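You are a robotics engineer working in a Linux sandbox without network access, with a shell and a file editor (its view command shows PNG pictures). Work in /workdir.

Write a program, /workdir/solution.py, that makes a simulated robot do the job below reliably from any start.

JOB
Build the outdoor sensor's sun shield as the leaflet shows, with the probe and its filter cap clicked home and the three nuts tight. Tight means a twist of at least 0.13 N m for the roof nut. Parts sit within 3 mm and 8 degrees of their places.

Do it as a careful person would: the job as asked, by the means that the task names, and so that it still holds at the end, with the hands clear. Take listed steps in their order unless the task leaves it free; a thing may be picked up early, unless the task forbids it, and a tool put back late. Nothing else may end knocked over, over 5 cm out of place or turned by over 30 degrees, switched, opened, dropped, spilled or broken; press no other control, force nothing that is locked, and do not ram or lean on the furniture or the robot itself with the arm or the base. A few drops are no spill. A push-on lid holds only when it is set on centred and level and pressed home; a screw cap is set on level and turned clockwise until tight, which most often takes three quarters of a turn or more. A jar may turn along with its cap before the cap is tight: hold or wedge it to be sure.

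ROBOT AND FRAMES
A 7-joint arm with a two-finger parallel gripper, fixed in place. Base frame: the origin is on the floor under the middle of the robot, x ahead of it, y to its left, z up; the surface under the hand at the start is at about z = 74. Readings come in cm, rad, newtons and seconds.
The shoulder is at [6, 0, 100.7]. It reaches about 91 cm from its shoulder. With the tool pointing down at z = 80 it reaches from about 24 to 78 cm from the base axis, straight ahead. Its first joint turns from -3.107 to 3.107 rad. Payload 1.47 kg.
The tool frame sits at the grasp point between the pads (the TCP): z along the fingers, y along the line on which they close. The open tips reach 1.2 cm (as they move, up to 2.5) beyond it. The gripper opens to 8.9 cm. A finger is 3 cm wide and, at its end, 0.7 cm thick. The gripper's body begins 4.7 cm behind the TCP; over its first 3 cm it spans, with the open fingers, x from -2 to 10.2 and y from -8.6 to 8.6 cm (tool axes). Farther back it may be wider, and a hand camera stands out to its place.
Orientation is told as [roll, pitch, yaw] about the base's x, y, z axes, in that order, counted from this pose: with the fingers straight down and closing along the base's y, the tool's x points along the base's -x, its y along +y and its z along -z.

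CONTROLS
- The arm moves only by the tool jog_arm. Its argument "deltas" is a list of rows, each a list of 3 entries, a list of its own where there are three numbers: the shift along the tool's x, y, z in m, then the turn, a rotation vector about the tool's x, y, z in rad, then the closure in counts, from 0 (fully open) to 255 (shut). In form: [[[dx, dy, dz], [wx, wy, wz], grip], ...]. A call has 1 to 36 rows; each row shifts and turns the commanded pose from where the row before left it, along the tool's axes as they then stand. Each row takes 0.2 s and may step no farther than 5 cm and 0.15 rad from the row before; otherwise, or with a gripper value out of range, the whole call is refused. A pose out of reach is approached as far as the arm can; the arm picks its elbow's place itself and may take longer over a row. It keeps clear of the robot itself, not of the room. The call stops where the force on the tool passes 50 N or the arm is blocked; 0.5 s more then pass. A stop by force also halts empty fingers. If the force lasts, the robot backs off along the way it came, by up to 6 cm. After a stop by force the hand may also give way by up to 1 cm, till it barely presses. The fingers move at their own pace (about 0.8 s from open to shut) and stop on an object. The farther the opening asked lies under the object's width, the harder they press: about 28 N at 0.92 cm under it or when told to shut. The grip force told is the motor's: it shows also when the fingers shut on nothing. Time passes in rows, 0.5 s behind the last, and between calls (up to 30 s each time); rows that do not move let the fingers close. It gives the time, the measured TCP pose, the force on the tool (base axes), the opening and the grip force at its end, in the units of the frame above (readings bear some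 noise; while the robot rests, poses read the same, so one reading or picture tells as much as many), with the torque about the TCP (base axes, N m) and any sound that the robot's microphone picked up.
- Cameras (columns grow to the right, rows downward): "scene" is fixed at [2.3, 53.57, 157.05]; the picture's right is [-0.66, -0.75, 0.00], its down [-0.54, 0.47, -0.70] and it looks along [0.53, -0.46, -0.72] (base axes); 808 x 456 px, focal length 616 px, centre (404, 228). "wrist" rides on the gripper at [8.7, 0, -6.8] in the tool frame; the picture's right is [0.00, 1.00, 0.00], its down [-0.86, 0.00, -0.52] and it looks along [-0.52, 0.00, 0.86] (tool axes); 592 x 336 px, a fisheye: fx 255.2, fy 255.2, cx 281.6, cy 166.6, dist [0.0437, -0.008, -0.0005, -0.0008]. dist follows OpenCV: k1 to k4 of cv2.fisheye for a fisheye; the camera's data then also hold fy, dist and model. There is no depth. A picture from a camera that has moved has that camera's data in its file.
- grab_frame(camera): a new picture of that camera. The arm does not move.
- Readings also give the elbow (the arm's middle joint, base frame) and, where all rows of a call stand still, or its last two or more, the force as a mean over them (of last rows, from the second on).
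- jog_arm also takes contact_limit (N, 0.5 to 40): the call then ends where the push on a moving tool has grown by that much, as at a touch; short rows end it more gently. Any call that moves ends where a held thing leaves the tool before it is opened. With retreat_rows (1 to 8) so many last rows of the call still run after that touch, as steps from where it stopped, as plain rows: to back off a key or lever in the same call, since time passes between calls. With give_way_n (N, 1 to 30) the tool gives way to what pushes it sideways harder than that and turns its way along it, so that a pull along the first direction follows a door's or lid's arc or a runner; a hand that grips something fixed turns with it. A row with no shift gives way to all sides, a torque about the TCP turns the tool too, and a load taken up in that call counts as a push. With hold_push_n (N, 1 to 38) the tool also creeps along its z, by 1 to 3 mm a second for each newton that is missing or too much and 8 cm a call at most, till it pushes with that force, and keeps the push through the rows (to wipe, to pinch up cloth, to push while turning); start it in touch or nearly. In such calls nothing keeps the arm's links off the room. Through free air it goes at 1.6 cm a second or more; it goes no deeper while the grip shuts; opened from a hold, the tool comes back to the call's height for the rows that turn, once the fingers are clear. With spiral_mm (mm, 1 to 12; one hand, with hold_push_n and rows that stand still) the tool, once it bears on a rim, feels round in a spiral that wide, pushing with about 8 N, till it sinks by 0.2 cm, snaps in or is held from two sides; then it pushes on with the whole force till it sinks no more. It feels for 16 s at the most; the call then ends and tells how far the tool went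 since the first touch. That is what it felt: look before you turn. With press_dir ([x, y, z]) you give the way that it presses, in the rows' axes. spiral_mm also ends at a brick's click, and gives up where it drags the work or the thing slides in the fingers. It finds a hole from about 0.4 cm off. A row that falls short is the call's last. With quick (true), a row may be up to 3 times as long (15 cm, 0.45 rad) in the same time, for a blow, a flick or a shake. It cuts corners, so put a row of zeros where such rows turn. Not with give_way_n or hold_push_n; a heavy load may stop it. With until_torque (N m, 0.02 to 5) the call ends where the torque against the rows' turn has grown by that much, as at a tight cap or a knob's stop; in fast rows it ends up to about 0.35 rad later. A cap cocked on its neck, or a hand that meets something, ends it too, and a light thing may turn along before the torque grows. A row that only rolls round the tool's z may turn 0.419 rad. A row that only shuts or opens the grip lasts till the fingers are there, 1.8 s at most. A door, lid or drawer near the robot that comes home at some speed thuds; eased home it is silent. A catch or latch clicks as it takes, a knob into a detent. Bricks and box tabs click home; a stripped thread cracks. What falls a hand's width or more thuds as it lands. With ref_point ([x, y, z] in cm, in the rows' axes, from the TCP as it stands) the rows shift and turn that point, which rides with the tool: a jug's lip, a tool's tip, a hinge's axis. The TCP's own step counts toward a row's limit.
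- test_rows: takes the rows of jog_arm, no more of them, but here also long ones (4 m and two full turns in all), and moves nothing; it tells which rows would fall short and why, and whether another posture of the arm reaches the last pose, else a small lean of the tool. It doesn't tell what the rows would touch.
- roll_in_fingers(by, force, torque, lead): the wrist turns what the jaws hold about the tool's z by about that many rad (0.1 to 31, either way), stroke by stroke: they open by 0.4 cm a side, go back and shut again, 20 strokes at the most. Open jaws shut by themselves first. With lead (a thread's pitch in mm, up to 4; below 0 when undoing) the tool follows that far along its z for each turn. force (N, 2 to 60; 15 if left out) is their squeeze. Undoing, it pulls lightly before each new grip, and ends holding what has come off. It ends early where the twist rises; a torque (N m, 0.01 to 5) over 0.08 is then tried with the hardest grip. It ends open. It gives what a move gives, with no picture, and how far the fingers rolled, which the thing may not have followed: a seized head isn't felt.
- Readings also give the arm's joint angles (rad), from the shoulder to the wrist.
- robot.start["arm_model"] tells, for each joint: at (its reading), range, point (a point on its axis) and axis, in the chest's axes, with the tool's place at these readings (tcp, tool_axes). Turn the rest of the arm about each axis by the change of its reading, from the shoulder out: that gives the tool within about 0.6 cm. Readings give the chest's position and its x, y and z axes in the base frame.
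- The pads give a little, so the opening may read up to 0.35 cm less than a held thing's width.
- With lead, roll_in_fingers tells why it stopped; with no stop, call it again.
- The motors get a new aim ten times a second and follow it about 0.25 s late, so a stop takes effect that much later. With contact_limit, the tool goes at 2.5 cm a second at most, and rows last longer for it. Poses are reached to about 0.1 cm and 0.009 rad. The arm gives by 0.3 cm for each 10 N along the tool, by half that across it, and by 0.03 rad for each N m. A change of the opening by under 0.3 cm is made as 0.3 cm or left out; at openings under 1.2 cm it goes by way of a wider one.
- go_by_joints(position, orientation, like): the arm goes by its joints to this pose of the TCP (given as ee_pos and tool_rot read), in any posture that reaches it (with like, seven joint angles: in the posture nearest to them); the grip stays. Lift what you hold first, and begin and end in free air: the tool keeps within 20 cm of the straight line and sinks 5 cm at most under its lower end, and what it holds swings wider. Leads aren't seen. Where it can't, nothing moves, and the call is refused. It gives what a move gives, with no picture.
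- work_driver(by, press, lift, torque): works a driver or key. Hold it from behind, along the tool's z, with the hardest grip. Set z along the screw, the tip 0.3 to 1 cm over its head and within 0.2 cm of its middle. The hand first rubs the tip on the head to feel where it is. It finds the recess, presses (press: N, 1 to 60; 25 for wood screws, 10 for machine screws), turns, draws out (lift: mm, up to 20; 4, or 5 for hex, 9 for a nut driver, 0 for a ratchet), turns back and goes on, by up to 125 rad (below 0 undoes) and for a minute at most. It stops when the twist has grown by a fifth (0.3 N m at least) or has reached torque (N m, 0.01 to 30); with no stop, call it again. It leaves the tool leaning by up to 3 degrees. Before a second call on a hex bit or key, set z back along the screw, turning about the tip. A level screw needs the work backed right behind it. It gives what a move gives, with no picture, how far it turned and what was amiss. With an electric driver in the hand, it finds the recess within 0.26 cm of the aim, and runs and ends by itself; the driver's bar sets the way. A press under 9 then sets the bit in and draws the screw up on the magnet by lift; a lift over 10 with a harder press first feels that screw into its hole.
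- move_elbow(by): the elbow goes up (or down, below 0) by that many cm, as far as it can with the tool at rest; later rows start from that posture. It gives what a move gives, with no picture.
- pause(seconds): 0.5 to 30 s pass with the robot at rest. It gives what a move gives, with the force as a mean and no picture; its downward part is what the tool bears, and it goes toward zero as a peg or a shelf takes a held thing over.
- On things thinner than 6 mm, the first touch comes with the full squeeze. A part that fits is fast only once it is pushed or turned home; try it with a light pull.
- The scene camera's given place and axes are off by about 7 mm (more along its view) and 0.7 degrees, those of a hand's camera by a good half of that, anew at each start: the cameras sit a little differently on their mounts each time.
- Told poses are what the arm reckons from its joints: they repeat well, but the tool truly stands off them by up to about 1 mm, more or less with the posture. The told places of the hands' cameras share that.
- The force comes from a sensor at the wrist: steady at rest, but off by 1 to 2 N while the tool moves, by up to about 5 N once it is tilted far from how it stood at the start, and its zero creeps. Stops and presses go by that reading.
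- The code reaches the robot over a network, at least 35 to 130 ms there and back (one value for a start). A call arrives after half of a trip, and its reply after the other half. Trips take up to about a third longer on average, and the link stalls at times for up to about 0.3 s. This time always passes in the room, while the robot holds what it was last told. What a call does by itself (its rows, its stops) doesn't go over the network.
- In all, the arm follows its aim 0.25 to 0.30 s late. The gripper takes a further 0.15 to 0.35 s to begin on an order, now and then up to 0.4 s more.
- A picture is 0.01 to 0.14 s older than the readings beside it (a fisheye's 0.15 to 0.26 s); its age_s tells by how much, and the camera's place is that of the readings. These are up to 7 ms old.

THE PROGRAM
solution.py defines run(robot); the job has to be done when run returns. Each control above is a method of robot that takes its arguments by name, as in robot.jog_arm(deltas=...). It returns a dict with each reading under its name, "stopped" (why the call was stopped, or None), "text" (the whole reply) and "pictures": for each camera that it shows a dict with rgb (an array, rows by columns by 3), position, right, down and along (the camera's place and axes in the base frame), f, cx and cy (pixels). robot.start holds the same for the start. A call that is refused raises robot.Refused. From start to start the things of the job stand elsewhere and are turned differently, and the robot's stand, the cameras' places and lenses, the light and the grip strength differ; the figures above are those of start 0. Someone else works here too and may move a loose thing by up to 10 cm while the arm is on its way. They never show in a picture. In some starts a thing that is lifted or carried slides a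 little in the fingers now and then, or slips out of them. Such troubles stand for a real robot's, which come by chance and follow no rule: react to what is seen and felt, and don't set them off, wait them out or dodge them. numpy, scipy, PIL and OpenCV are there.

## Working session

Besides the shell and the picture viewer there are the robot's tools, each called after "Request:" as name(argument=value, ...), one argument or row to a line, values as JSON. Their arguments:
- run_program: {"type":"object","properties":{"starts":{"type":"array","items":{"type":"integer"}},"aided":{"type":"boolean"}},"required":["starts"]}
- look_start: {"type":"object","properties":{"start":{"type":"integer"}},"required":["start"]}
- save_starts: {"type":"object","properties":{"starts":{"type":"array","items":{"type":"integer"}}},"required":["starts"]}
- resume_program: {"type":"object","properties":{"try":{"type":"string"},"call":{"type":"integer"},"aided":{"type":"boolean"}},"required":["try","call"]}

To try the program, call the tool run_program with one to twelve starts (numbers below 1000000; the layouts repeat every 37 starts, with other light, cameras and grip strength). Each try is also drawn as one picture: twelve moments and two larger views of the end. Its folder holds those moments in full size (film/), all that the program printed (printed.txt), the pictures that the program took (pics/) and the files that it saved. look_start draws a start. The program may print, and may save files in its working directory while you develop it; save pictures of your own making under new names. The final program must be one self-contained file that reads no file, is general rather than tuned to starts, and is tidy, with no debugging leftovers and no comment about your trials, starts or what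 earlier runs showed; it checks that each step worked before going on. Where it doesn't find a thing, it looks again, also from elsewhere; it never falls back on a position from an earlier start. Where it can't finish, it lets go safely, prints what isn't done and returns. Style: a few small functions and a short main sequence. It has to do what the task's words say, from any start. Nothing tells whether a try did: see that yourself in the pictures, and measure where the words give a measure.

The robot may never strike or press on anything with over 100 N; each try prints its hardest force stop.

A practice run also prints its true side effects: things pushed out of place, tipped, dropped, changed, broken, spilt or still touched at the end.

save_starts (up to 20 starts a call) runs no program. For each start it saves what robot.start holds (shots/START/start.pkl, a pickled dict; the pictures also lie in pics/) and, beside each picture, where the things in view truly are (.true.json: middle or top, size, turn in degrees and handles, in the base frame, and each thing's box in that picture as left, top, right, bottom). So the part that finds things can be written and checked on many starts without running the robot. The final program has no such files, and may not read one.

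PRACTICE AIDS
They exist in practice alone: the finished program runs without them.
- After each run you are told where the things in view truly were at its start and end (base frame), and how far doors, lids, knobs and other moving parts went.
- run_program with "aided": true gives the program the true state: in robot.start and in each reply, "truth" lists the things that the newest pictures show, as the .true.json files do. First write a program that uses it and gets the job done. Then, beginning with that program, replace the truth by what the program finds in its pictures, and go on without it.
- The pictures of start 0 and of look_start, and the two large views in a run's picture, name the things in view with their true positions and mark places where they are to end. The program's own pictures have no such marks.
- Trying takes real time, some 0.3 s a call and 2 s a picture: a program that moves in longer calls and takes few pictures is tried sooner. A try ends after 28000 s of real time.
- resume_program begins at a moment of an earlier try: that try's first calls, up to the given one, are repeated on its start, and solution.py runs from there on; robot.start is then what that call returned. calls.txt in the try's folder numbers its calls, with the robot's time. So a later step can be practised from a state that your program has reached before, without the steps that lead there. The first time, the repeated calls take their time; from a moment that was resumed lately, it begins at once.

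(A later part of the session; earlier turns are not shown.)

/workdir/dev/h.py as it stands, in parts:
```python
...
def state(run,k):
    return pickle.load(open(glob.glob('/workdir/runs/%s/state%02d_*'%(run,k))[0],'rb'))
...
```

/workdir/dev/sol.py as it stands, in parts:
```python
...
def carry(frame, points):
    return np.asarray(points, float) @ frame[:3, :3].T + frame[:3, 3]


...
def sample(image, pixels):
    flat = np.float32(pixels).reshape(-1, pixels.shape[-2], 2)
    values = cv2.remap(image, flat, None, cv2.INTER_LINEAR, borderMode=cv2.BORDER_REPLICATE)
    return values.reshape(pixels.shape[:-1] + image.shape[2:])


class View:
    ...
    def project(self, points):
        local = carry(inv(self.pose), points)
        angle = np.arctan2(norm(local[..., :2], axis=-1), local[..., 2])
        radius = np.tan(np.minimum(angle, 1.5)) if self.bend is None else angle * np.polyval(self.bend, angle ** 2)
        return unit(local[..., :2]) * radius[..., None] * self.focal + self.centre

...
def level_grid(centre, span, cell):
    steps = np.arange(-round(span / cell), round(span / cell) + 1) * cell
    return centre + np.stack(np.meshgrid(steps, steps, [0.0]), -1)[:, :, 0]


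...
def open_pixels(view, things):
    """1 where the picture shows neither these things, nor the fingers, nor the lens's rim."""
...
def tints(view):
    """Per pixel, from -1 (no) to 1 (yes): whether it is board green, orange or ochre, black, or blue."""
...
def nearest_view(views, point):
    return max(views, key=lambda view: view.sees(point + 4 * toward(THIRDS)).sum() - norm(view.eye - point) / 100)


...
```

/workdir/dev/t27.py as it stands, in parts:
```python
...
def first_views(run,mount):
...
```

```bash
cd /workdir; cat src/g_*.py
```

```text
# ---------------------------------------------------------------- the job

SURVEY = ((0, 40, 0), (16, 38, 0), (8, 32, 110), (-8, 32, -110), (-16, 38, 0))
MOUNT_PLAY = np.array([0.4, 0.4, 0.6, 0.008, 0.008, 0.008])
RELEASE, TORQUE = 0.55, 0.17
SEARCHES = ((0.14, 0), (0.24, 45), (0.33, 0))
ENTERED = {'probe': 0.27, 'cap': 0.55}
LEDGES = {'probe': 5.0, 'cap': 2.2}


class Job:
    def __init__(self, robot):
        self.arm, pictures = Arm(robot), robot.start['pictures']
        views = [View(pictures['scene']), View(pictures['wrist'], self.arm.mount, self.arm.pose, self.arm.opening)]
        board = find_board(views, self.arm.pose[:3, 3])
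        if board is None:
            board = find_board([View(robot.grab_frame(camera='scene')['pictures']['scene'])], self.arm.pose[:3, 3])
        if board is None:
            raise GiveUp('the board is not to be seen')
        self.bench = Bench(*board)
        self.pilot, self.origin, self.rounds = Pilot(self.arm, self.bench), None, 0

    @property
    def foot(self):
        return self.bench.built[0]

    def survey(self):
        """Pictures of the whole board, each time from other places."""
        frame, shift = self.bench.frame, (0, -8, 5)[self.rounds % 3]
        self.rounds += 1
        return [self.pilot.view_of(carry(frame, (shift, y, 0)), far, bearing(frame[:3, 0]) + (turn + 4 * shift) * DEG)
                for y, far, turn in SURVEY]

    def look_at_foot(self, unlike=None):
        point = carry(self.foot.pose, (0, 0, 10))
        return self.pilot.view_of(point, 20, bearing(point), unlike)

    def take_stock(self):
        """Looks over the whole board again, and at the foot from near by."""
        bench, close = self.bench, None
        for _ in range(3):
            views = self.survey()
            find_foot(views, bench.built, 14)
            close = self.look_at_foot(close)
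            if find_foot([close], bench.built, 3):
                note('stock', self.foot.middle, bearing(self.foot.pose[:3, 0]) / DEG)
                return bench.take_stock(views, bench.frame[:3, 3], 55)
        raise GiveUp('the foot is not to be seen')

    def get_to_know(self):
        """Finds the foot and the parts, and corrects the camera's mount on them: first on the discs' rims alone."""
        arm, bench, built = self.arm, self.bench, [Thing('foot', self.bench.frame.copy())]
        for _ in range(3):
            views = self.survey()
            rims = [rim_of(disc) for disc in find_discs(views, bench.frame[:3, 3], 50, bench)]
            fit(views, [([rim], play(1, 0, 0, 0)) for rim in rims], (), (12, 10, 8, 6, 4, 3), MOUNT_PLAY * 1.5)
            if find_foot(views, built, 30):
                break
        else:
            raise GiveUp('the foot is not to be seen')
        bench.built = built
        level = [disc for disc in find_discs(views, bench.frame[:3, 3], 50, bench) + built if disc.axis[2] > 0.995]
        fit(views, [([disc], play(0.5, 0, 0, 3)) for disc in level], built, (4, 3, 2, 1.5, 1.5), MOUNT_PLAY)
        note('mount', arm.mount * [1, 1, 1, 100, 100, 100])
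        above = pose((*self.foot.middle[:2], BOARD + ROD_TOP + 4.5))
        around = [arm.look() for turn in (-110, 0, 110) if self.pilot.travel(above @ hand(turn * DEG))]
        if len(around) == 3 and self.see_foot(around[1]):
            fit(around, [([self.foot], play(0.3, 0.02, 0.1, 2))], (), (3, 2, 1.5, 1.5), MOUNT_PLAY / 4)
        bench.frame, bench.half = find_board(views, bench.frame[:3, 3]) or (bench.frame, bench.half)
        bench.take_stock(views, bench.frame[:3, 3], 55)

    def next_of(self, kind, near, handicap=0):
        """The nearest loose part of this kind; one that lies on its side counts as so much farther."""
        return min((thing for thing in self.bench.loose if thing.kind == kind), default=None,
                   key=lambda thing: apart(thing.middle, near) + handicap * thing.lying)

    def find(self, kind):
        """A loose part of this kind, as close pictures show it."""
        bench, pilot = self.bench, self.pilot
        for _ in range(5):
            part = self.next_of(kind, self.arm.pose[:3, 3], 100)
            if part:
                views = [pilot.view_of(part.middle, 22 if kind in DISCS else 19, bearing(part.middle))]
                if kind not in DISCS:
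                    views.append(pilot.view_of(part.middle, 19, heading_of(self.arm.pose), views[0]))
                bench.take_stock(views, part.middle, 11)
                seen = self.next_of(kind, part.middle)
                if seen and apart(seen.middle, part.middle) < 3:
                    self.refit(views, seen)
                    if kind == 'cap' and not part.either_way and abs(seen.axis @ part.axis) > 0.7:
                        seen.point_along(part.axis)
                    return seen, views
                if seen and apart(seen.middle, part.middle) < 11:
                    continue
            self.take_stock()
        raise GiveUp(f'no {kind} is to be seen')

    def refit(self, views, part):
        """Fits a loose part to the pictures and tells whether the last of them shows it there."""
        spread = play(0.3, 0.05, 2, 5) if part.kind in DISCS else play(0.2, 0.02, 0.1, 5 * part.lying)
        others = [thing for thing in self.bench.things if apart(thing.middle, part.middle) < 14]
        fit(views, [([part], spread)], others, (4, 3, 2, 1.5))
        note('refit', part.kind, part.middle, agreement(views[-1:], part, others), filling(views[-1], part))
        return agreement(views[-1:], part, others) > 0.3 or part.kind not in DISCS and filling(views[-1], part) > 0.25

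    def hover(self, kind):
        """Brings the open fingers over a part of this kind; gives the part and the way to take it."""
        arm, (part, views) = self.arm, self.find(kind)
        for _ in range(7):
            if kind == 'cap':
                find_mouth(views[-1], part)
            grasp = next(self.pilot.reachable(grasps(self.bench, part)), None)
            if grasp is None:
                raise Retry('the fingers cannot get at it')
            note('grasp', grasp.cost, grasp.detours, part.either_way, heading_of(grasp.tool) / DEG)
            if abs(arm.opening - grasp.opening) > 0.3:
                arm.grip(grasp.opening)
            if norm(turn_of(inv(arm.pose) @ grasp.tool)) < 0.2 and apart(arm.pose[:3, 3], grasp.tool[:3, 3]) < 1:
                return part, grasp
            if not self.pilot.travel(grasp.tool, 3.5):
                self.bench.failed.append(grasp.tool)
                continue
            views = [arm.look()]
            if not self.refit(views, part):
                raise Retry('it is not where it was')
        raise Retry('the hand does not get over it')

    def pick(self, kind):
        """Takes a part of this kind; tells whether it is held in the way in which it can be fitted."""
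        arm, bench, (part, grasp) = self.arm, self.bench, self.hover(kind)
        down = arm.slide(raised(grasp.tool, 0.9), 0.5, contact_limit=5) and arm.creep(grasp.tool)
        if down:
            arm.grip(0)
        if not down or abs(arm.opening - grasp.width) > 0.3:
            bench.failed.append(grasp.tool)
            arm.grip(grasp.opening)
            arm.rise(4)
            raise Retry('the fingers did not close on it' if down else 'the fingers met something')
        bench.loose.remove(part)
        if kind in ('probe', 'sleeve') and not part.lying:
            bench.fixed.append(Thing('holder' if kind == 'probe' else 'peg', part.pose))
        arm.held, self.origin = as_gripped(part, arm.pose), part.middle
        arm.rise(1.5, 0.5)
        arm.rise(2.5)
        self.see_held(arm.look())
        return not grasp.detours and arm.held.axis[2] < 0

    def see_held(self, view):
        """Measures how the part sits in the fingers, and gives it as it now is in the base frame."""
        arm, kind = self.arm, self.arm.held.kind
        steady, slid = (Thing(kind, arm.pose @ arm.held.pose) for _ in range(2))
        if kind in DISCS:
            snug, loose = play(0.2, 0.1, 1, 3), play(0.3, 0.4, 5, 5)
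        else:
            from_above = unit(view.eye - slid.middle)[2] > 0.9
            snug, loose = play(0.1, 0.02, 0.1, 0), play(0.4, 0.02, 0.1, 0) if from_above else play(0.04, 0.4, 0.1, 0)
        axes = np.kron(np.eye(2), steady.pose[:3, :3]) * snug
        fit([view], [([steady], axes @ axes.T)], (), (4, 3, 2, 1.5, 1.5))
        fit([view], [([slid], loose)], (), (12, 9, 6, 4, 2, 1.5, 1.5))
        part = slid if agreement([view], slid, []) > agreement([view], steady, []) + 0.15 else steady
        note('held', part is slid, *[w for p in (steady, slid) for w in (agreement([view], p, []), (inv(arm.pose @ arm.held.pose) @ p.pose)[:3, 3], np.arccos(min(1, p.axis @ (arm.pose @ arm.held.pose)[:3, 2])) / DEG)])
        if kind == 'cap':
            find_mouth(view, part)
        arm.held.pose = inv(arm.pose) @ part.pose
        return part

    def places_for(self, held, opening):
        """(tool pose, the part at rest) for the best few ways to put the held part down and take it again."""
        bench, reachable = self.bench, self.pilot.reachable
        spots = itertools.islice(bench.free_spots(self.origin, held.radius), 6)
        options = [(cost + rank / 8 + bench.crowding(tool, opening), tool, part)
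                   for rank, spot in enumerate(spots) for cost, tool, part in settings(held, spot)]
        for direct, count in ((True, 4), (False, 14)):
            ways = ((cost + then.cost, tool, part) for cost, tool, part in reachable(options, 6)
                    for then in itertools.islice(reachable(grasps(bench, part, direct)), 1))
            for _, tool, part in sorted(itertools.islice(ways, count), key=lambda way: way[0])[:3]:
                yield tool, part

    def put_down(self):
        """Sets the held part on a free spot, so that it is easier to take next."""
        arm, opening = self.arm, self.arm.opening + 1.2
        for tool, part in self.places_for(arm.held, opening):
            if self.pilot.travel(tool, 2):
                note('put', part.middle, part.axis, heading_of(tool) / DEG, np.arcsin(tool[2, 0]) / DEG)
                if arm.slide(raised(tool, 0.4), 0.5, contact_limit=4):
                    arm.rise(-0.45, 0.12, contact_limit=3)
                arm.grip(opening)
                arm.rise(3)
                return self.bench.loose.append(part)
        raise GiveUp(f'there is no place to put the {arm.held.kind} down')

    def see_foot(self, view, blockers=()):
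        """Measures where the foot stands, and tells whether the picture shows it there."""
        built, before = self.bench.built, self.foot.pose
        level = pose((*before[:2, 3], BOARD), (0, 0, bearing(before[:3, 0]))) @ inv(before)
        share, motion = fit_stack([view], built, level, blockers)
        note('foot', share, (motion @ before)[:3, 3], (motion @ before - before)[:3, 3], turn_of(motion) / DEG)
        if share > 0.25:
            move(built, motion)
        return share > 0.25

    def over(self, seat, height):
        """The tool pose at which the held part is this high over its seat."""
        return raised(self.foot.pose @ seat, height) @ inv(self.arm.held.pose)

    def sight(self):
        """Measures the held part and the foot in one picture."""
        view = self.arm.look()
        if not self.see_foot(view, [self.see_held(view)]):
            raise Retry('the foot is not where it was')

    def approach(self, seat, entry):
        """Brings the held part over its seat, from the best side; gives the seat turned to suit."""
        arm, bench, kind = self.arm, self.bench, self.arm.held.kind
        lowest, clear, options = 0 if kind in LEDGES else entry - 0.8, ROD_TOP + 1.2 - seat[2, 3], []
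        probe = bench.built[-1] if kind == 'cap' else None
        for turn in HEADINGS if kind in ('sleeve', 'nut') else THIRDS:
            tool = self.over(seat @ spin(turn), lowest)
            hidden = bench.hides(carry(tool, arm.held.middle), carry(tool, (8.7, 0, -6.8)))
            awkward = abs(wrap(heading_of(tool) - bearing(self.foot.middle))) / 5
            options.append((bench.crowding(tool, arm.opening, probe) + awkward + hidden, tool, seat @ spin(turn)))
        for cost, tool, seat in itertools.islice(self.pilot.reachable(options, clear - lowest + 5), 3):
            if kind in DISCS:
                tool = min((tool @ pose((-3, side, 0)) for side in (-9, 9)), key=lambda aside: apart(aside[:3, 3], 0))
            if self.pilot.travel(tool, clear - lowest):
                break
        else:
            raise Retry('it cannot be brought to its place')
        note('place', cost, heading_of(arm.pose) / DEG)
        self.sight()
        arm.slide(self.over(seat, clear - 0.2), 1.5)
        if kind in LEDGES:
            if bench.crowding(self.over(seat, 0), arm.opening, probe) == np.inf or arm.held.axis[2] > 0:
                raise Retry('it sits askew in the fingers')
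            if not arm.slide(self.over(seat, entry + 1.2), contact_limit=5):
                raise Retry('the fingers met the rods')
            self.sight()
        return seat

    def thread_on(self, seat, entry):
        """Brings the held part to its seat and into it, trying ever wider around where it bears on a rim."""
        arm = self.arm
        for spread, turn in SEARCHES:
            seat = self.approach(seat, entry)
            around = spread * toward(heading_of(arm.pose) + (turn + np.array([0, 180, 90, 270])) * DEG)
            for spot in (np.zeros(3), *around):
                arm.creep(pose(spot) @ self.over(seat, entry + 0.3))
                entered = self.enters(seat, entry)
                note('feel', entered, (arm.pose - self.over(seat, entry))[:3, 3])
                if entered:
                    return
                arm.rise(self.over(seat, entry + 0.8)[2, 3] - arm.pose[2, 3], 0.3, contact_limit=6)
        raise Retry('it does not go on')

    def enters(self, seat, entry):
        """Lowers the held part into its seat, or along the rods as far as the hand has room; tells whether it went."""
        arm, kind, rim = self.arm, self.arm.held.kind, self.over(seat, entry)[2, 3]
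        if kind == 'nut':
            arm.rise(-1.0, 0.12, contact_limit=3)
            return self.has_caught()
        if kind in LEDGES:
            if not arm.rise(-1.0, 0.12, contact_limit=7):
                arm.press(10, 0.5)
            return rim - arm.pose[2, 3] > ENTERED[kind]
        tools = (self.over(seat, height) for height in np.arange(0.1, entry - 0.8, 0.1))
        floor = next((tool[2, 3] for tool in tools
                      if min(self.bench.gaps(raised(tool, -0.25), arm.opening + RELEASE)) > 0.02), rim - 0.8)
        if arm.let_down(rim - 0.7, 0.12):
            arm.let_down(floor, 0.4)
        return rim - arm.pose[2, 3] > min(2.0, rim - floor - 0.3)

    def has_caught(self):
        """Gives the nut the start of a turn and pulls lightly, twice; tells whether the thread holds it."""
        arm = self.arm
        axis = pose((arm.pose @ arm.held.pose)[:3, 3])
        arm.slide(axis @ spin(-0.5) @ inv(axis) @ arm.aim)
        return not any(arm.rise(0.6, 0.06, contact_limit=3) for _ in range(2))

    def click_home(self, seat, clicks):
        """Presses the probe or the cap home: in the fingers, and if that is not enough, on its ledge."""
        arm, part = self.arm, Thing(self.arm.held.kind, self.foot.pose @ seat)
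        if arm.clicks == clicks:
            arm.press(20, max(arm.pose[2, 3] - self.over(seat, -0.25)[2, 3], 0.3))
        note('pressed', arm.clicks - clicks, (arm.pose @ arm.held.pose - part.pose)[:3, 3])
        arm.grip(2 * part.radius + RELEASE)
        for _ in range(2):
            if arm.clicks == clicks:
                ledge = pinch(carry(part.pose, (0, 0, LEDGES[part.kind])), heading_of(arm.pose), 60, -0.25, -0.9, 0)
                arm.rise(ledge[2, 3] + 0.7 - arm.pose[2, 3], 0.5)
                arm.creep(ledge)
                arm.grip(0)
                arm.press(45, 1.3)
                note('ledge', arm.clicks - clicks, (arm.pose - ledge)[:3, 3], arm.opening)
                arm.grip(2 * part.radius + RELEASE)
        return arm.clicks > clicks

    def tighten(self):
        """Runs the caught nut down its rod and tells whether the twist rose to the torque."""
        arm = self.arm
        top = carry(arm.pose @ arm.held.pose, (0, 0, arm.held.height))
        arm.grip(arm.opening + RELEASE)
        arm.slide(pinch(top, heading_of(arm.pose), 0, 0, 0.75, 2.0), 0.1)
        for _ in range(6):
            arm.read(arm.robot.roll_in_fingers(by=14, force=15, torque=TORQUE, lead=0.8))
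            if 'torque asked for' in str(arm.reply['stopped']):
                return True
        return False

    def is_seated(self):
        """Backs off and tells whether a picture, if need be a second one, shows the last part in its place."""
        *below, part = built = self.bench.built
        self.arm.rise(6, 1.0, contact_limit=8)
        view = None
        for _ in range(2):
            view = self.look_at_foot(view) if view else self.arm.look()
            if self.see_foot(view) or find_foot([view], built, 3):
                seen = Thing(part.kind, part.pose)
                fit([view], [([seen], play(0.03, 0.5, 1, 1))], below)
                note('placed', seen.kind, agreement([view], seen, below), (inv(part.pose) @ seen.pose)[:3, 3])
                if agreement([view], seen, below) > 0.3 and norm(seen.middle - part.middle) < 0.4:
                    return True
        return False

    def fit_part(self, kind, seat, entry):
        """Fits the held part. One that only rests in its place may also have slipped into it."""
        arm, clicks, rests = self.arm, self.arm.clicks, kind not in ('probe', 'cap', 'nut')
        try:
            self.thread_on(seat, entry)
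        except Retry:
            if arm.held or not rests or apart(arm.pose[:3, 3], self.foot.middle) > 6:
                raise
        if rests:
            arm.grip(arm.opening + RELEASE)
        fast = not rests and (self.tighten() if kind == 'nut' else self.click_home(seat, clicks))
        self.bench.built.append(Thing(kind, self.foot.pose @ seat))
        if not self.is_seated() and not fast:
            self.bench.built.pop()
            raise Retry('it is not in its place')
        if not rests and not fast:
            raise GiveUp(f'the {kind} does not go home')

    def build(self, kind, seat, entry):
        unsure = False
        for _ in range(9):
            try:
                if self.arm.held:
                    self.put_down()
                if unsure:
                    self.take_stock()
                unsure = False
                if self.pick(kind):
                    return self.fit_part(kind, seat, entry)
            except Retry as trouble:
                print(f'{kind}: {trouble}; looking again')
                unsure = True
        raise GiveUp(f'the {kind} could not be fitted')

    def withdraw(self):
        """Puts down what is still in the fingers and takes the hand clear of everything."""
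        with contextlib.suppress(Retry, GiveUp, self.arm.robot.Refused):
            if self.arm.held:
                self.put_down()
            self.arm.rise(max(BOARD + ROD_TOP + 10 - self.arm.pose[2, 3], 0), contact_limit=8)


def leaflet():
    """The leaflet's steps: each part, its seat on the foot, and how far over the seat it starts to enter."""
    def on_rods(kind, height):
        return [(kind, pose((x, y, height)), ROD_TOP - height) for x, y, _ in ROD_CIRCLE * toward(THIRDS)]

    steps = [('probe', pose((0, 0, 2.0)), 1.0), ('cap', pose((0, 0, 7.0)), 1.2)]
    for kind, height in zip(['ring'] * 6 + ['shut louvre'], 1.8 + 1.6 * np.arange(7)):
        steps.append((kind, pose((0, 0, height)), ROD_TOP - height))
    return steps + on_rods('sleeve', 13.0) + [('roof', pose((0, 0, 14.0)), 1.0)] + on_rods('nut', 15.2)


def run(robot):
    steps, job = leaflet(), None
    try:
        job = Job(robot)
        job.get_to_know()
        while steps:
            job.build(*steps[0])
            steps.pop(0)
        print('The sun shield is built.')
    except (GiveUp, robot.Refused) as trouble:
        print(f'Stopped, as {trouble}. Not fitted:', ', '.join(kind for kind, _, _ in steps))
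    if job:
        job.withdraw()


def note(*words):
    pass
```

```bash
cd /workdir; cat dev/h.py dev/rp.py dev/main.py dev/rec.py dev/L.sh dev/short.sh dev/t27.py dev/ed.py; cat solution.py; ls runs | tail -30
```

```text
import sys,glob,pickle,types,os,time
sys.path[:0]=['/workdir/dev','/workdir']
def build():
    src=''.join(open(f).read() for f in sorted(glob.glob('/workdir/src/[a-z]_*.py'))); t='/workdir/dev/sol%d.tmp'%os.getpid(); open(t,'w').write(src); os.replace(t,'/workdir/dev/sol.py')
build()
from sol import *
from mont import mont
np.set_printoptions(suppress=True,linewidth=170,precision=3)
def old(f,mount):
    d=pickle.load(open('/workdir/runs/'+f+'.pkl','rb')); T=np.eye(4)
    if 'R' in d: T[:3,:3]=d['R']; T[:3,3]=d['p']
    else: T[:3,:3]=np.column_stack([d['right'],d['down'],d['along']]); T=View(d).told@inv(CAM)
    v=View(d,mount,T,d.get('width',8.89)); v.truth=d.get('truth'); return v
CAM=pose((8.7,0,-6.8)); CAM[:3,:3]=np.array([[0,1,0],[-.8555,0,-.5179],[-.5179,0,.8555]]).T
def draw(v,things,at=None,half=60,scale=4,blockers=(),reach=1.5):
    im=np.uint8(v.rgb[:,:,::-1]); 
    if at is None: o=np.zeros(2,int)
    else:
        o=np.round(v.project(np.array(at,float))).astype(int)-half; im=cv2.copyMakeBorder(im,*[600]*4,0)[o[1]+600:o[1]+600+2*half,o[0]+600:o[0]+600+2*half]
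    im=cv2.resize(im,None,fx=scale,fy=scale,interpolation=cv2.INTER_CUBIC)
    for t in things:
        P,uv,n,_=v.outline(t,[*things,*blockers]); e,c=v.find_edges(uv,n,reach)
        for p,ee,cc in zip((uv-o+.5)*scale-.5,e,c):
            cv2.circle(im,(int(round(p[0])),int(round(p[1]))),1 if scale>2 else 0,(0,0,255) if cc<.3 else (0,255,0) if abs(ee)<.5 else (0,200,255),-1)
    return im
def show(t): return '%s %s yaw %.1f axis %s'%(t.kind,t.pose[:3,3],bearing(t.pose[:3,0])/DEG,t.axis)
def dims(V,things,blockers,reach=2):
    """per-circle (radius,height) refinement over several things of one kind"""
    R={}
    for d in things:
      for v in V:
        for j,pc in enumerate(d.pieces):
            P,uv,n,pull=v.outline(d,blockers,[pc]); e,c=v.find_edges(uv,n,reach); L=carry(inv(d.pose),P)-pc.at; r=np.hypot(L[:,0],L[:,1]); out=unit(L*[1,1,0])@d.pose[:3,:3].T
            C=[*zip(pc.radii,pc.heights),(pc.bore,pc.heights[-1]),(pc.bore,pc.heights[0])]
            for k in range(len(P)):
                key=[(rr,hh) for rr,hh in C if abs(r[k]-rr)<1e-3 and abs(L[k,2]-hh)<1e-4] or [(round(r[k],2),-1)]
                R.setdefault((j>0,)+key[0],[]).append((pull[k]@out[k],pull[k]@d.axis,e[k],c[k]))
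    for k,x in sorted(R.items()):
        x=np.array(x); w=x[:,3].copy()
        for it in range(6):
            s=np.linalg.solve((x[:,:2].T*w)@x[:,:2]+np.eye(2),(x[:,:2].T*w)@x[:,2]); w=x[:,3]/(1+((x[:,2]-x[:,:2]@s)/.5)**2)
        print('  ',d.kind,np.array(k[1:]),'->',k[1:]+s,'n',len(x),'clear %.2f'%x[:,3].mean(),'mad %.2f'%np.median(np.abs(x[:,2]-x[:,:2]@s)))
from rec import load
def views_of(run,mount=None):
    """wrist views of a recorded run, with .n (call number) and .truth"""
    R=load(run); mount=np.zeros(6) if mount is None else mount; V=[]; last=None; truth=[]
    for n,(name,k,o) in enumerate(R):
        if isinstance(o,str): continue
        if 'ee_pos' in o: last=o
        for t in o.get('truth',[]):
            if not any(u['name']==t['name'] and norm(np.subtract(u['centre'],t['centre']))<.3 for u in truth): truth.append(t)
        if name in('start','grab_frame') and 'wrist' in o['pictures']:
            T=pose(last['ee_pos'],Rotation.from_euler('xyz',last['tool_rot']).as_rotvec())@hand(np.pi)
            v=View(o['pictures']['wrist'],mount,T,last['width']); v.n=n; V.append(v)
    return V,View(R[0][2]['pictures']['scene']),truth
NAMES={'shield foot':'foot','louvre ring':'ring','shut louvre':'shut louvre','shield roof':'roof','sensor probe':'probe','filter cap':'cap','roof sleeve':'sleeve','roof nut':'nut'}
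def versus(things,truth):
    out=[]
    for t in things:
        c=[u for u in truth if NAMES.get(u['name'])==t.kind]
        m=carry(t.pose,(0,0,max(p.heights[-1] for p in t.pieces)/2))
        u=min(c,key=lambda u:norm(m-u['centre'])) if c else None
        if u is None or norm(m-u['centre'])>1.5: out.append('%s?%s'%(t.kind,m.round(1))); continue
        s='%s%s'%(t.kind[:2],(10*(m-u['centre'])).round().astype(int))
        if t.kind in DISCS: s+='%+.0f'%(wrap(bearing(t.pose[:3,0])-(u['yaw']+90)*DEG,120*DEG)/DEG)
        tilt=np.arccos(np.clip(t.axis[2],-1,1))/DEG
        if tilt>3 or u['tilt']: s+=' T%.0f/%.0f'%(tilt,u['tilt'])
        out.append(s)
    return ' '.join(out)
class Replay:
    """feeds recorded replies back in order"""
    class Refused(Exception): pass
    def __init__(s,run,at=0): s.R=load(run); s.start=s.R[0][2]; s.n=at
    def __getattr__(s,name):
        def call(**k):
            s.n+=1; nm,_,o=s.R[s.n]; assert nm==name,(s.n,nm,name)
            if isinstance(o,str): raise s.Refused(o)
            return o
        return call
def state(run,k):
    return pickle.load(open(glob.glob('/workdir/runs/%s/state%02d_*'%(run,k))[0],'rb'))
def at_call(run,n,mount):
    """the wrist view of call n and the truth that came with it"""
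    R=load(run); last=[o for _,_,o in R[:n+1] if not isinstance(o,str) and 'ee_pos' in o][-1]; o=R[n][2]
    T=pose(last['ee_pos'],Rotation.from_euler('xyz',last['tool_rot']).as_rotvec())@hand(np.pi)
    return View(o['pictures']['wrist'],mount,T,last['width']),o.get('truth',[])
def pics(run,what,step=None):
    """call numbers of the pictures taken by a function, within a step"""
    out=[]; k=-1
    for l in open('/workdir/runs/%s/log.txt'%run):
        if l.startswith('== step'): k=int(l.split()[2])
        w=l.split()
        if len(w)>2 and w[1]=='pic' and w[2].startswith(what) and step in(None,k): out.append(int(w[0][1:]))
    return out
def flat(v,c,a,lu=1.8,lw=1.3):
    """picture laid on the plane through a part's axis, with mm ticks"""
    c=np.array(c,float); s=unit(np.cross(a,v.eye-c)); u=np.arange(-lu,lu,.01); w=np.arange(-lw,lw,.01)
    g=c+u[None,:,None]*a+w[:,None,None]*s
    im=np.uint8(np.clip(cv2.remap(v.rgb,np.float32(v.project(g)),None,cv2.INTER_CUBIC)/255,0,1)**.7*255)[:,:,::-1].copy()
    for k in range(0,len(u),10): cv2.line(im,(k,0),(k,14 if (k-round(lu*100))%50==0 else 6),(0,255,255))
    for k in range(0,len(w),10): cv2.line(im,(0,k),(14 if (k-round(lw*100))%50==0 else 6,k),(0,255,255))
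    return im
def sightings(name,runs,far=24):
    out=[]
    for run in runs:
        m=state(run,0)[0].arm.mount; R=load(run); last=None
        for n,(a,b,o) in enumerate(R):
            if isinstance(o,str): continue
            if 'ee_pos' in o: last=o
            if a=='grab_frame' and 'wrist' in o['pictures']:
                T=pose(last['ee_pos'],Rotation.from_euler('xyz',last['tool_rot']).as_rotvec())@hand(np.pi); v=View(o['pictures']['wrist'],m,T,last['width']); v.n=n; v.run=run
                out+=[(v,t) for t in o.get('truth',[]) if t['name']==name and norm(v.eye-t['centre'])<far]
    return out
"""rp.until(run, call, code): replays a run with the code that made it up to a call; caches and gives (job, step). Pickled classes resolve to the CURRENT sol."""
import sys,pickle,importlib.util,os,subprocess,glob
sys.path.insert(0,'/workdir/dev')
from rec import load
def snap(run,calls):
    spec=importlib.util.spec_from_file_location('sol','/workdir/old/sol%s.py'%run[:3]); sol=importlib.util.module_from_spec(spec); sys.modules['sol']=sol; spec.loader.exec_module(sol)
    class Stop(BaseException): pass
    R=load(run); sts=sorted(glob.glob('/workdir/runs/%s/state*'%run)); calls=sorted(calls)
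    class Replay:
        class Refused(Exception): pass
        def __init__(s): s.start=R[0][2]; s.n=0
        def __getattr__(s,name):
            def call(**k):
                if s.n in calls: save(s.n)
                if s.n>=calls[-1]: raise Stop
                s.n+=1; nm,_,o=R[s.n]; assert nm==name,(s.n,nm,name)
                if isinstance(o,str): raise s.Refused(o)
                return o
            return call
    def save(n):
        job.arm.robot=None; pickle.dump((job,k),open('/workdir/data/%s_%d.pkl'%(run,n),'wb')); job.arm.robot=r
    r=Replay(); sol.print=lambda *a:None
    job,k,r.n,_=[s for s in (pickle.load(open(f,'rb')) for f in sts) if s[2]<=calls[0]][-1]; job.arm.robot=r; first=k
    try:
        for k,st in list(enumerate(sol.leaflet()))[first:]:
            if k>first: job.arm.rise(0)
            job.build(*st)
    except Stop: pass
    except Exception as e: print(run,r.n,repr(e)); save(r.n)
def at(run,*calls):
    """job states just before the call after each of these calls"""
    need=[c for c in calls if not os.path.exists('/workdir/data/%s_%d.pkl'%(run,c))]
    if need: subprocess.run([sys.executable,__file__,run,*map(str,need)])
    out=[pickle.load(open('/workdir/data/%s_%d.pkl'%(run,c),'rb'))[0] for c in calls]
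    return out if len(out)>1 else out[0]
if __name__=='__main__': snap(sys.argv[1],list(map(int,sys.argv[2:])))
"""development wrapper: records, logs, saves and restores the job's state"""
import sys,os,pickle,traceback,time,glob,json
sys.path.insert(0,'/workdir/dev')
import sol
from sol import *
from rec import Rec
np.set_printoptions(suppress=True,linewidth=200,precision=2)
def run(robot):
    cfg=json.load(open('/workdir/dev/cfg.json')); robot=Rec(robot); first=0; robot.end=time.time()+60*cfg.get('minutes',120)
    sol.note=lambda *w: robot.log('   >',*[round(float(x),2) if isinstance(x,(float,np.floating)) else x for x in w])
    sol.print=lambda *w: (print(*w),robot.log('   !!',*w))
    t0=time.process_time()
    try:
        if robot.start['time']>1:
            job,first,robot.n,_=pickle.load(open(glob.glob('/workdir/runs/%s/state%02d_*'%tuple(cfg['state']))[0],'rb')); job.arm.robot=robot
            job.arm.__dict__.setdefault('clicks',0); job.__dict__.setdefault('rounds',1); job.bench.__dict__.setdefault('failed',[]); job.arm.read(robot.start)
            for t,st in zip(job.bench.built[1:],leaflet()): t.pose[2,3]=job.foot.pose[2,3]+st[1][2,3]
        else:
            job=Job(robot); job.get_to_know(); robot.log('   > mount',job.arm.mount*[1,1,1,100,100,100],[t.kind for t in job.bench.loose])
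        for k,step in list(enumerate(leaflet()))[first:cfg.get('until',99)]:
            job.arm.rise(0); job.arm.robot=None
            pickle.dump((job,k,robot.n,job.arm.reply['ee_pos']),open('state%02d_c%d_t%.1f.pkl'%(k,robot.n-1,job.arm.reply['time']),'wb')); job.arm.robot=robot
            robot.log('== step',k,step[0],'cpu %.0f'%(time.process_time()-t0))
            if k in cfg.get('skip',[]): continue
            job.build(*step)
            if robot.truth: robot.log('   T',[(t['name'][-6:],t['centre'],t['tilt']) for t in robot.truth if apart(t['centre'],job.foot.middle)<5 and (step[0].split()[-1] in t['name'] or 'foot' in t['name'])][-4:])
        job.withdraw(); print('done',job.arm.reply['time'])
    except Exception:
        tb=traceback.format_exc(); robot.log(tb); print(tb.splitlines()[-1])
"""recording proxy used while developing"""
import pickle,time,traceback,numpy as np
class Rec:
    def __init__(s,r):
        s.r=r; s.start=r.start; s.Refused=r.Refused; s.f=open('rec00.pkl','wb'); s.part=0; s.lg=open('log.txt','w'); s.n=0; s.t=0; s.truth=None; s.end=time.time()+1e6; s.dump('start',{},r.start)
    def dump(s,name,k,o):
        if s.f.tell()>30e6: s.part+=1; s.f=open('rec%02d.pkl'%s.part,'wb')
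        pickle.dump((name,k,o),s.f); s.f.flush()
    def log(s,*a): print(*a,file=s.lg,flush=True)
    def __getattr__(s,name):
        def call(**k):
            s.n+=1
            if time.time()>s.end: raise TimeoutError('wall clock guard')
            try: o=getattr(s.r,name)(**k)
            except s.r.Refused as e:
                s.dump(name,k,str(e)); s.log('#%d'%s.n,name,'REFUSED',str(e)[:200],k); raise
            s.dump(name,k,dict(o)); s.truth=o.get('truth',s.truth)
            who='<'.join(f.name for f in traceback.extract_stack()[-2:-7:-1] if f.name not in('<genexpr>','slide','rise','swing','look'))
            if name=='grab_frame': s.log('#%d'%s.n,'pic',who); return o
            std={'stopped','text','time','ee_pos','tool_rot','ft_force','moment','width','grip_force','joint angles','elbow',"joints allow a turn about the tool's z of",'chest position','chest axes','truth','pictures','mean force'}
            s.log('#%d'%s.n,name[:3],who,'t%.0f'%o['time'],time.strftime('%H%M%S'),o['ee_pos'],'F',o['ft_force'],'w',o['width'],(o['stopped'] or '')[:70],{k[:14]:str(v)[:90] for k,v in o.items() if k not in std and not k.startswith('stop')} or '')
            return o
        return call
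def load(run):
    import glob
    out=[]
    for p in sorted(glob.glob('/workdir/runs/%s/rec*.pkl'%run)):
        f=open(p,'rb')
        while True:
            try: out.append(pickle.load(f))
            except (EOFError,pickle.UnpicklingError): break
    return out
#!/bin/bash
# L.sh run from-call to-call : compact log
awk -v a=$2 -v b=${3:-99999} '/^#/{n=substr($1,2)+0} n>=a&&n<=b' runs/$1/log.txt | sed -E 's/([0-9]\.[0-9]{2})[0-9]+/\1/g; s/ +/ /g; s/ t[0-9]+ [0-9]{6} / /; s/go_by_joints REFUSED it found no way there; nothing moved/REFUSED/; s/stopped in row/STOP/; s/: the force on the tool changed.*//; s/<build.*[a-z>] \[/ [/; s/, /,/g' | grep -v '^ *File\|~~\|\^\^\| pic '
#!/bin/bash
# short.sh run from-step [to-step]
sed -n "/== step $2 /,/== step ${3:-99} /p" runs/$1/log.txt | awk '/^#/{n=$1; if($0~/REFUSED/) print n" REFUSED"; else if($0~/heard|stopped/ && $0!~/thread_on/) print substr($0,1,150); else if ($0~/ pic (sight|is_seated)/) printf "%s ",n; next} {print substr($0,1,170)}' | grep -v '> refit\|> grasp' | sed -E 's/ +/ /g; s/\[ /[/g; s/ \]/]/g; s/stopped in row/STOP/; s/: the force on.*//' | awk '/> feel/{gsub(/> feel|False|True/,""); printf "f%s",$0; f=1; next} {if(f)print ""; f=0; print}'
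"""mount by truth vs the program's"""
from h import *
np.set_printoptions(precision=2)
def first(run):
    p='/workdir/data/%s_first.pkl'%run
    if not os.path.exists(p): pickle.dump(load(run)[:18],open(p,'wb'))
    return pickle.load(open(p,'rb'))
def first_views(run,mount):
    V=[]; truth=[]
    for n,(name,k,o) in enumerate(first(run)):
        if isinstance(o,str): continue
        if 'ee_pos' in o: last=o
        for t in o.get('truth',[]):
            if not any(u['name']==t['name'] and norm(np.subtract(u['centre'],t['centre']))<.3 for u in truth): truth.append(t)
        if name=='grab_frame':
            T=pose(last['ee_pos'],Rotation.from_euler('xyz',last['tool_rot']).as_rotvec())@hand(np.pi); V.append(View(o['pictures']['wrist'],mount,T,last['width']))
    return V,truth
def true_discs(truth):
    return [Thing(NAMES[t['name']],pose((*t['centre'][:2],75),(0,0,(t['yaw']+90)*DEG))) for t in truth if NAMES.get(t['name']) in DISCS and not t['tilt']]
if __name__=='__main__':
  for run in sorted(r[5:] for r in glob.glob('runs/020*')):
    job=state(run,0)[0]; m=job.arm.mount.copy(); V,truth=first_views(run,m); D=true_discs(truth); foot=[d for d in D if d.kind=='foot']
    fit(V,[([d],play(.03,0,0,1)) for d in D],foot,(8,6,5,4,3,2,1.5,1.5),MOUNT_PLAY*3)
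    K=[1,1,1,100,100,100]; print(run[9:],job.arm.mount*K,m*K,'agr %.2f'%np.mean([agreement(V,d,foot) for d in D]))
    print('     ',versus([job.foot]+[t for t in job.bench.loose if t.kind in DISCS][:5]+[t for t in job.bench.loose if t.kind=='probe'],truth))
def sub(p,*pairs):
    s=open(p).read()
    for a,b in pairs:
        assert s.count(a)==1,(p,s.count(a),a[:60])
        s=s.replace(a,b)
    open(p,'w').write(s)
def between(p,a,b,new):
    s=open(p).read(); i=s.index(a); j=s.index(b,i) if b else len(s)
    open(p,'w').write(s[:i]+new+s[j:])
import sys; sys.path.insert(0,'/workdir/dev')
from main import run
013_start1
014_start1
015_start1
016_start1
017_start0
017_start1
017_start15
017_start16
017_start17
017_start18
017_start27
017_start29
017_start33
017_start7
017_start8
017_start9
018_start0
019_start1
020_start0
020_start13
020_start15
020_start16
020_start17
020_start18
020_start27
020_start28
020_start29
020_start33
020_start7
020_start8
```

```bash
cd /workdir; cat > dev/t29.py <<'E'
"""colours of probe / nuts / pegs vs the board, per run"""
from t27 import *
for run in sorted(r[5:] for r in glob.glob('runs/020*')):
    job=state(run,0)[0]; m=job.arm.mount.copy(); V,truth=first_views(run,m); out=[]
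    for name in ('sensor probe','roof nut'):
        t=[t for t in truth if t['name']==name]
        if not t: continue
        c=np.array(t[0]['centre']); v=nearest_view(V[:5],c)
        px=v.project(c+np.array([[0,0,z] for z in ((-1,-.5,0,.5,1) if name=='sensor probe' else (.3,.5,.7))]))
        col=np.median(sample(cv2.GaussianBlur(v.rgb,(0,0),.7),px),0); T=tints(v)
        b=np.median(v.rgb[T['board']>=1],0)
        out.append('%s %s blk %.1f board %s'%(name[-4:],col.round(),np.median(sample(T['black'],px)),b))
    print(run[9:],*out,sep='  ')
E
cd dev; cd ..; python3 dev/t29.py
```

```text
0  robe [20. 25. 29.] blk 0.7 board [54. 91. 88.]   nut [25. 26. 34.] blk 1.0 board [54. 91. 88.]
13  robe [18. 25. 27.] blk 0.1 board [48. 82. 79.]   nut [42. 45. 55.] blk 1.0 board [49. 85. 81.]
15  robe [ 9. 14. 17.] blk 0.7 board [33. 61. 57.]   nut [28. 32. 37.] blk 1.0 board [33. 61. 57.]
16  robe [16. 21. 22.] blk 0.7 board [47. 78. 71.]   nut [18. 20. 24.] blk 1.0 board [47. 78. 71.]
17  robe [39. 50. 70.] blk 0.8 board [ 69. 113. 106.]   nut [42. 45. 56.] blk 1.0 board [ 69. 113. 106.]
18  robe [19. 25. 27.] blk 0.7 board [53. 89. 83.]   nut [17. 18. 22.] blk 1.0 board [54. 90. 85.]
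27  robe [17. 23. 27.] blk 0.5 board [50. 85. 79.]   nut [41. 44. 49.] blk 1.0 board [50. 85. 79.]
28  robe [22. 29. 31.] blk 0.7 board [57. 93. 85.]   nut [26. 27. 33.] blk 1.0 board [57. 93. 85.]
29  robe [14. 19. 21.] blk 0.4 board [41. 72. 68.]   nut [15. 17. 23.] blk 1.0 board [41. 72. 68.]
33  robe [17. 23. 30.] blk 0.2 board [42. 78. 77.]   nut [33. 38. 48.] blk 1.0 board [42. 78. 77.]
7  robe [18. 23. 24.] blk 0.7 board [57. 94. 89.]   nut [26. 28. 35.] blk 1.0 board [53. 90. 84.]
8  robe [21. 27. 33.] blk 0.6 board [50. 87. 83.]   nut [16. 18. 25.] blk 1.0 board [50. 87. 83.]
```

```bash
cd /workdir; cat > dev/t29b.py <<'E'
"""how dark are shadows on the board"""
from t27 import *
ims=[]
for run in sorted(r[5:] for r in glob.glob('runs/020*')):
    job=state(run,0)[0]; m=job.arm.mount.copy(); V,truth=first_views(run,m); out=[]
    g=carry(job.bench.frame,level_grid(0,40,.25)); ins=np.all(np.abs(level_grid(0,40,.25)[...,:2])<job.bench.half-1,-1)
    for v in V[:5]:
        T=tints(v); G=cv2.GaussianBlur(v.rgb,(0,0),.7); sh=G[...,1]/np.median(G[...,1][T['board']>=1])
        op=cv2.erode(open_pixels(v,job.bench.things),np.ones((9,9)))
        s=sample(sh,v.project(g))[(sample(op,v.project(g))>.99)&ins]; out.append(np.percentile(s,[.1,1,5]))
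    print(run[9:],np.min(out,0),np.median(out,0))
    ims.append(np.uint8(np.clip(V[0].rgb[...,::-1]/255,0,1)**.7*255))
cv2.imwrite('v/m.png',np.vstack([np.hstack(ims[k:k+3]) for k in range(0,12,3)]))
E
python3 dev/t29b.py
```

```text
0 [0.74 0.87 0.91] [0.83 0.88 0.92]
13 [0.73 0.86 0.9 ] [0.78 0.88 0.92]
15 [0.69 0.86 0.89] [0.8  0.86 0.91]
16 [0.83 0.89 0.91] [0.86 0.89 0.92]
17 [0.72 0.86 0.9 ] [0.75 0.89 0.92]
18 [0.8  0.87 0.89] [0.84 0.89 0.91]
27 [0.86 0.88 0.91] [0.88 0.9  0.92]
28 [0.84 0.86 0.89] [0.86 0.88 0.91]
29 [0.13 0.71 0.9 ] [0.22 0.81 0.91]
33 [0.81 0.87 0.9 ] [0.85 0.89 0.91]
7 [0.78 0.85 0.89] [0.81 0.86 0.9 ]
8 [0.78 0.89 0.92] [0.84 0.9  0.93]
```

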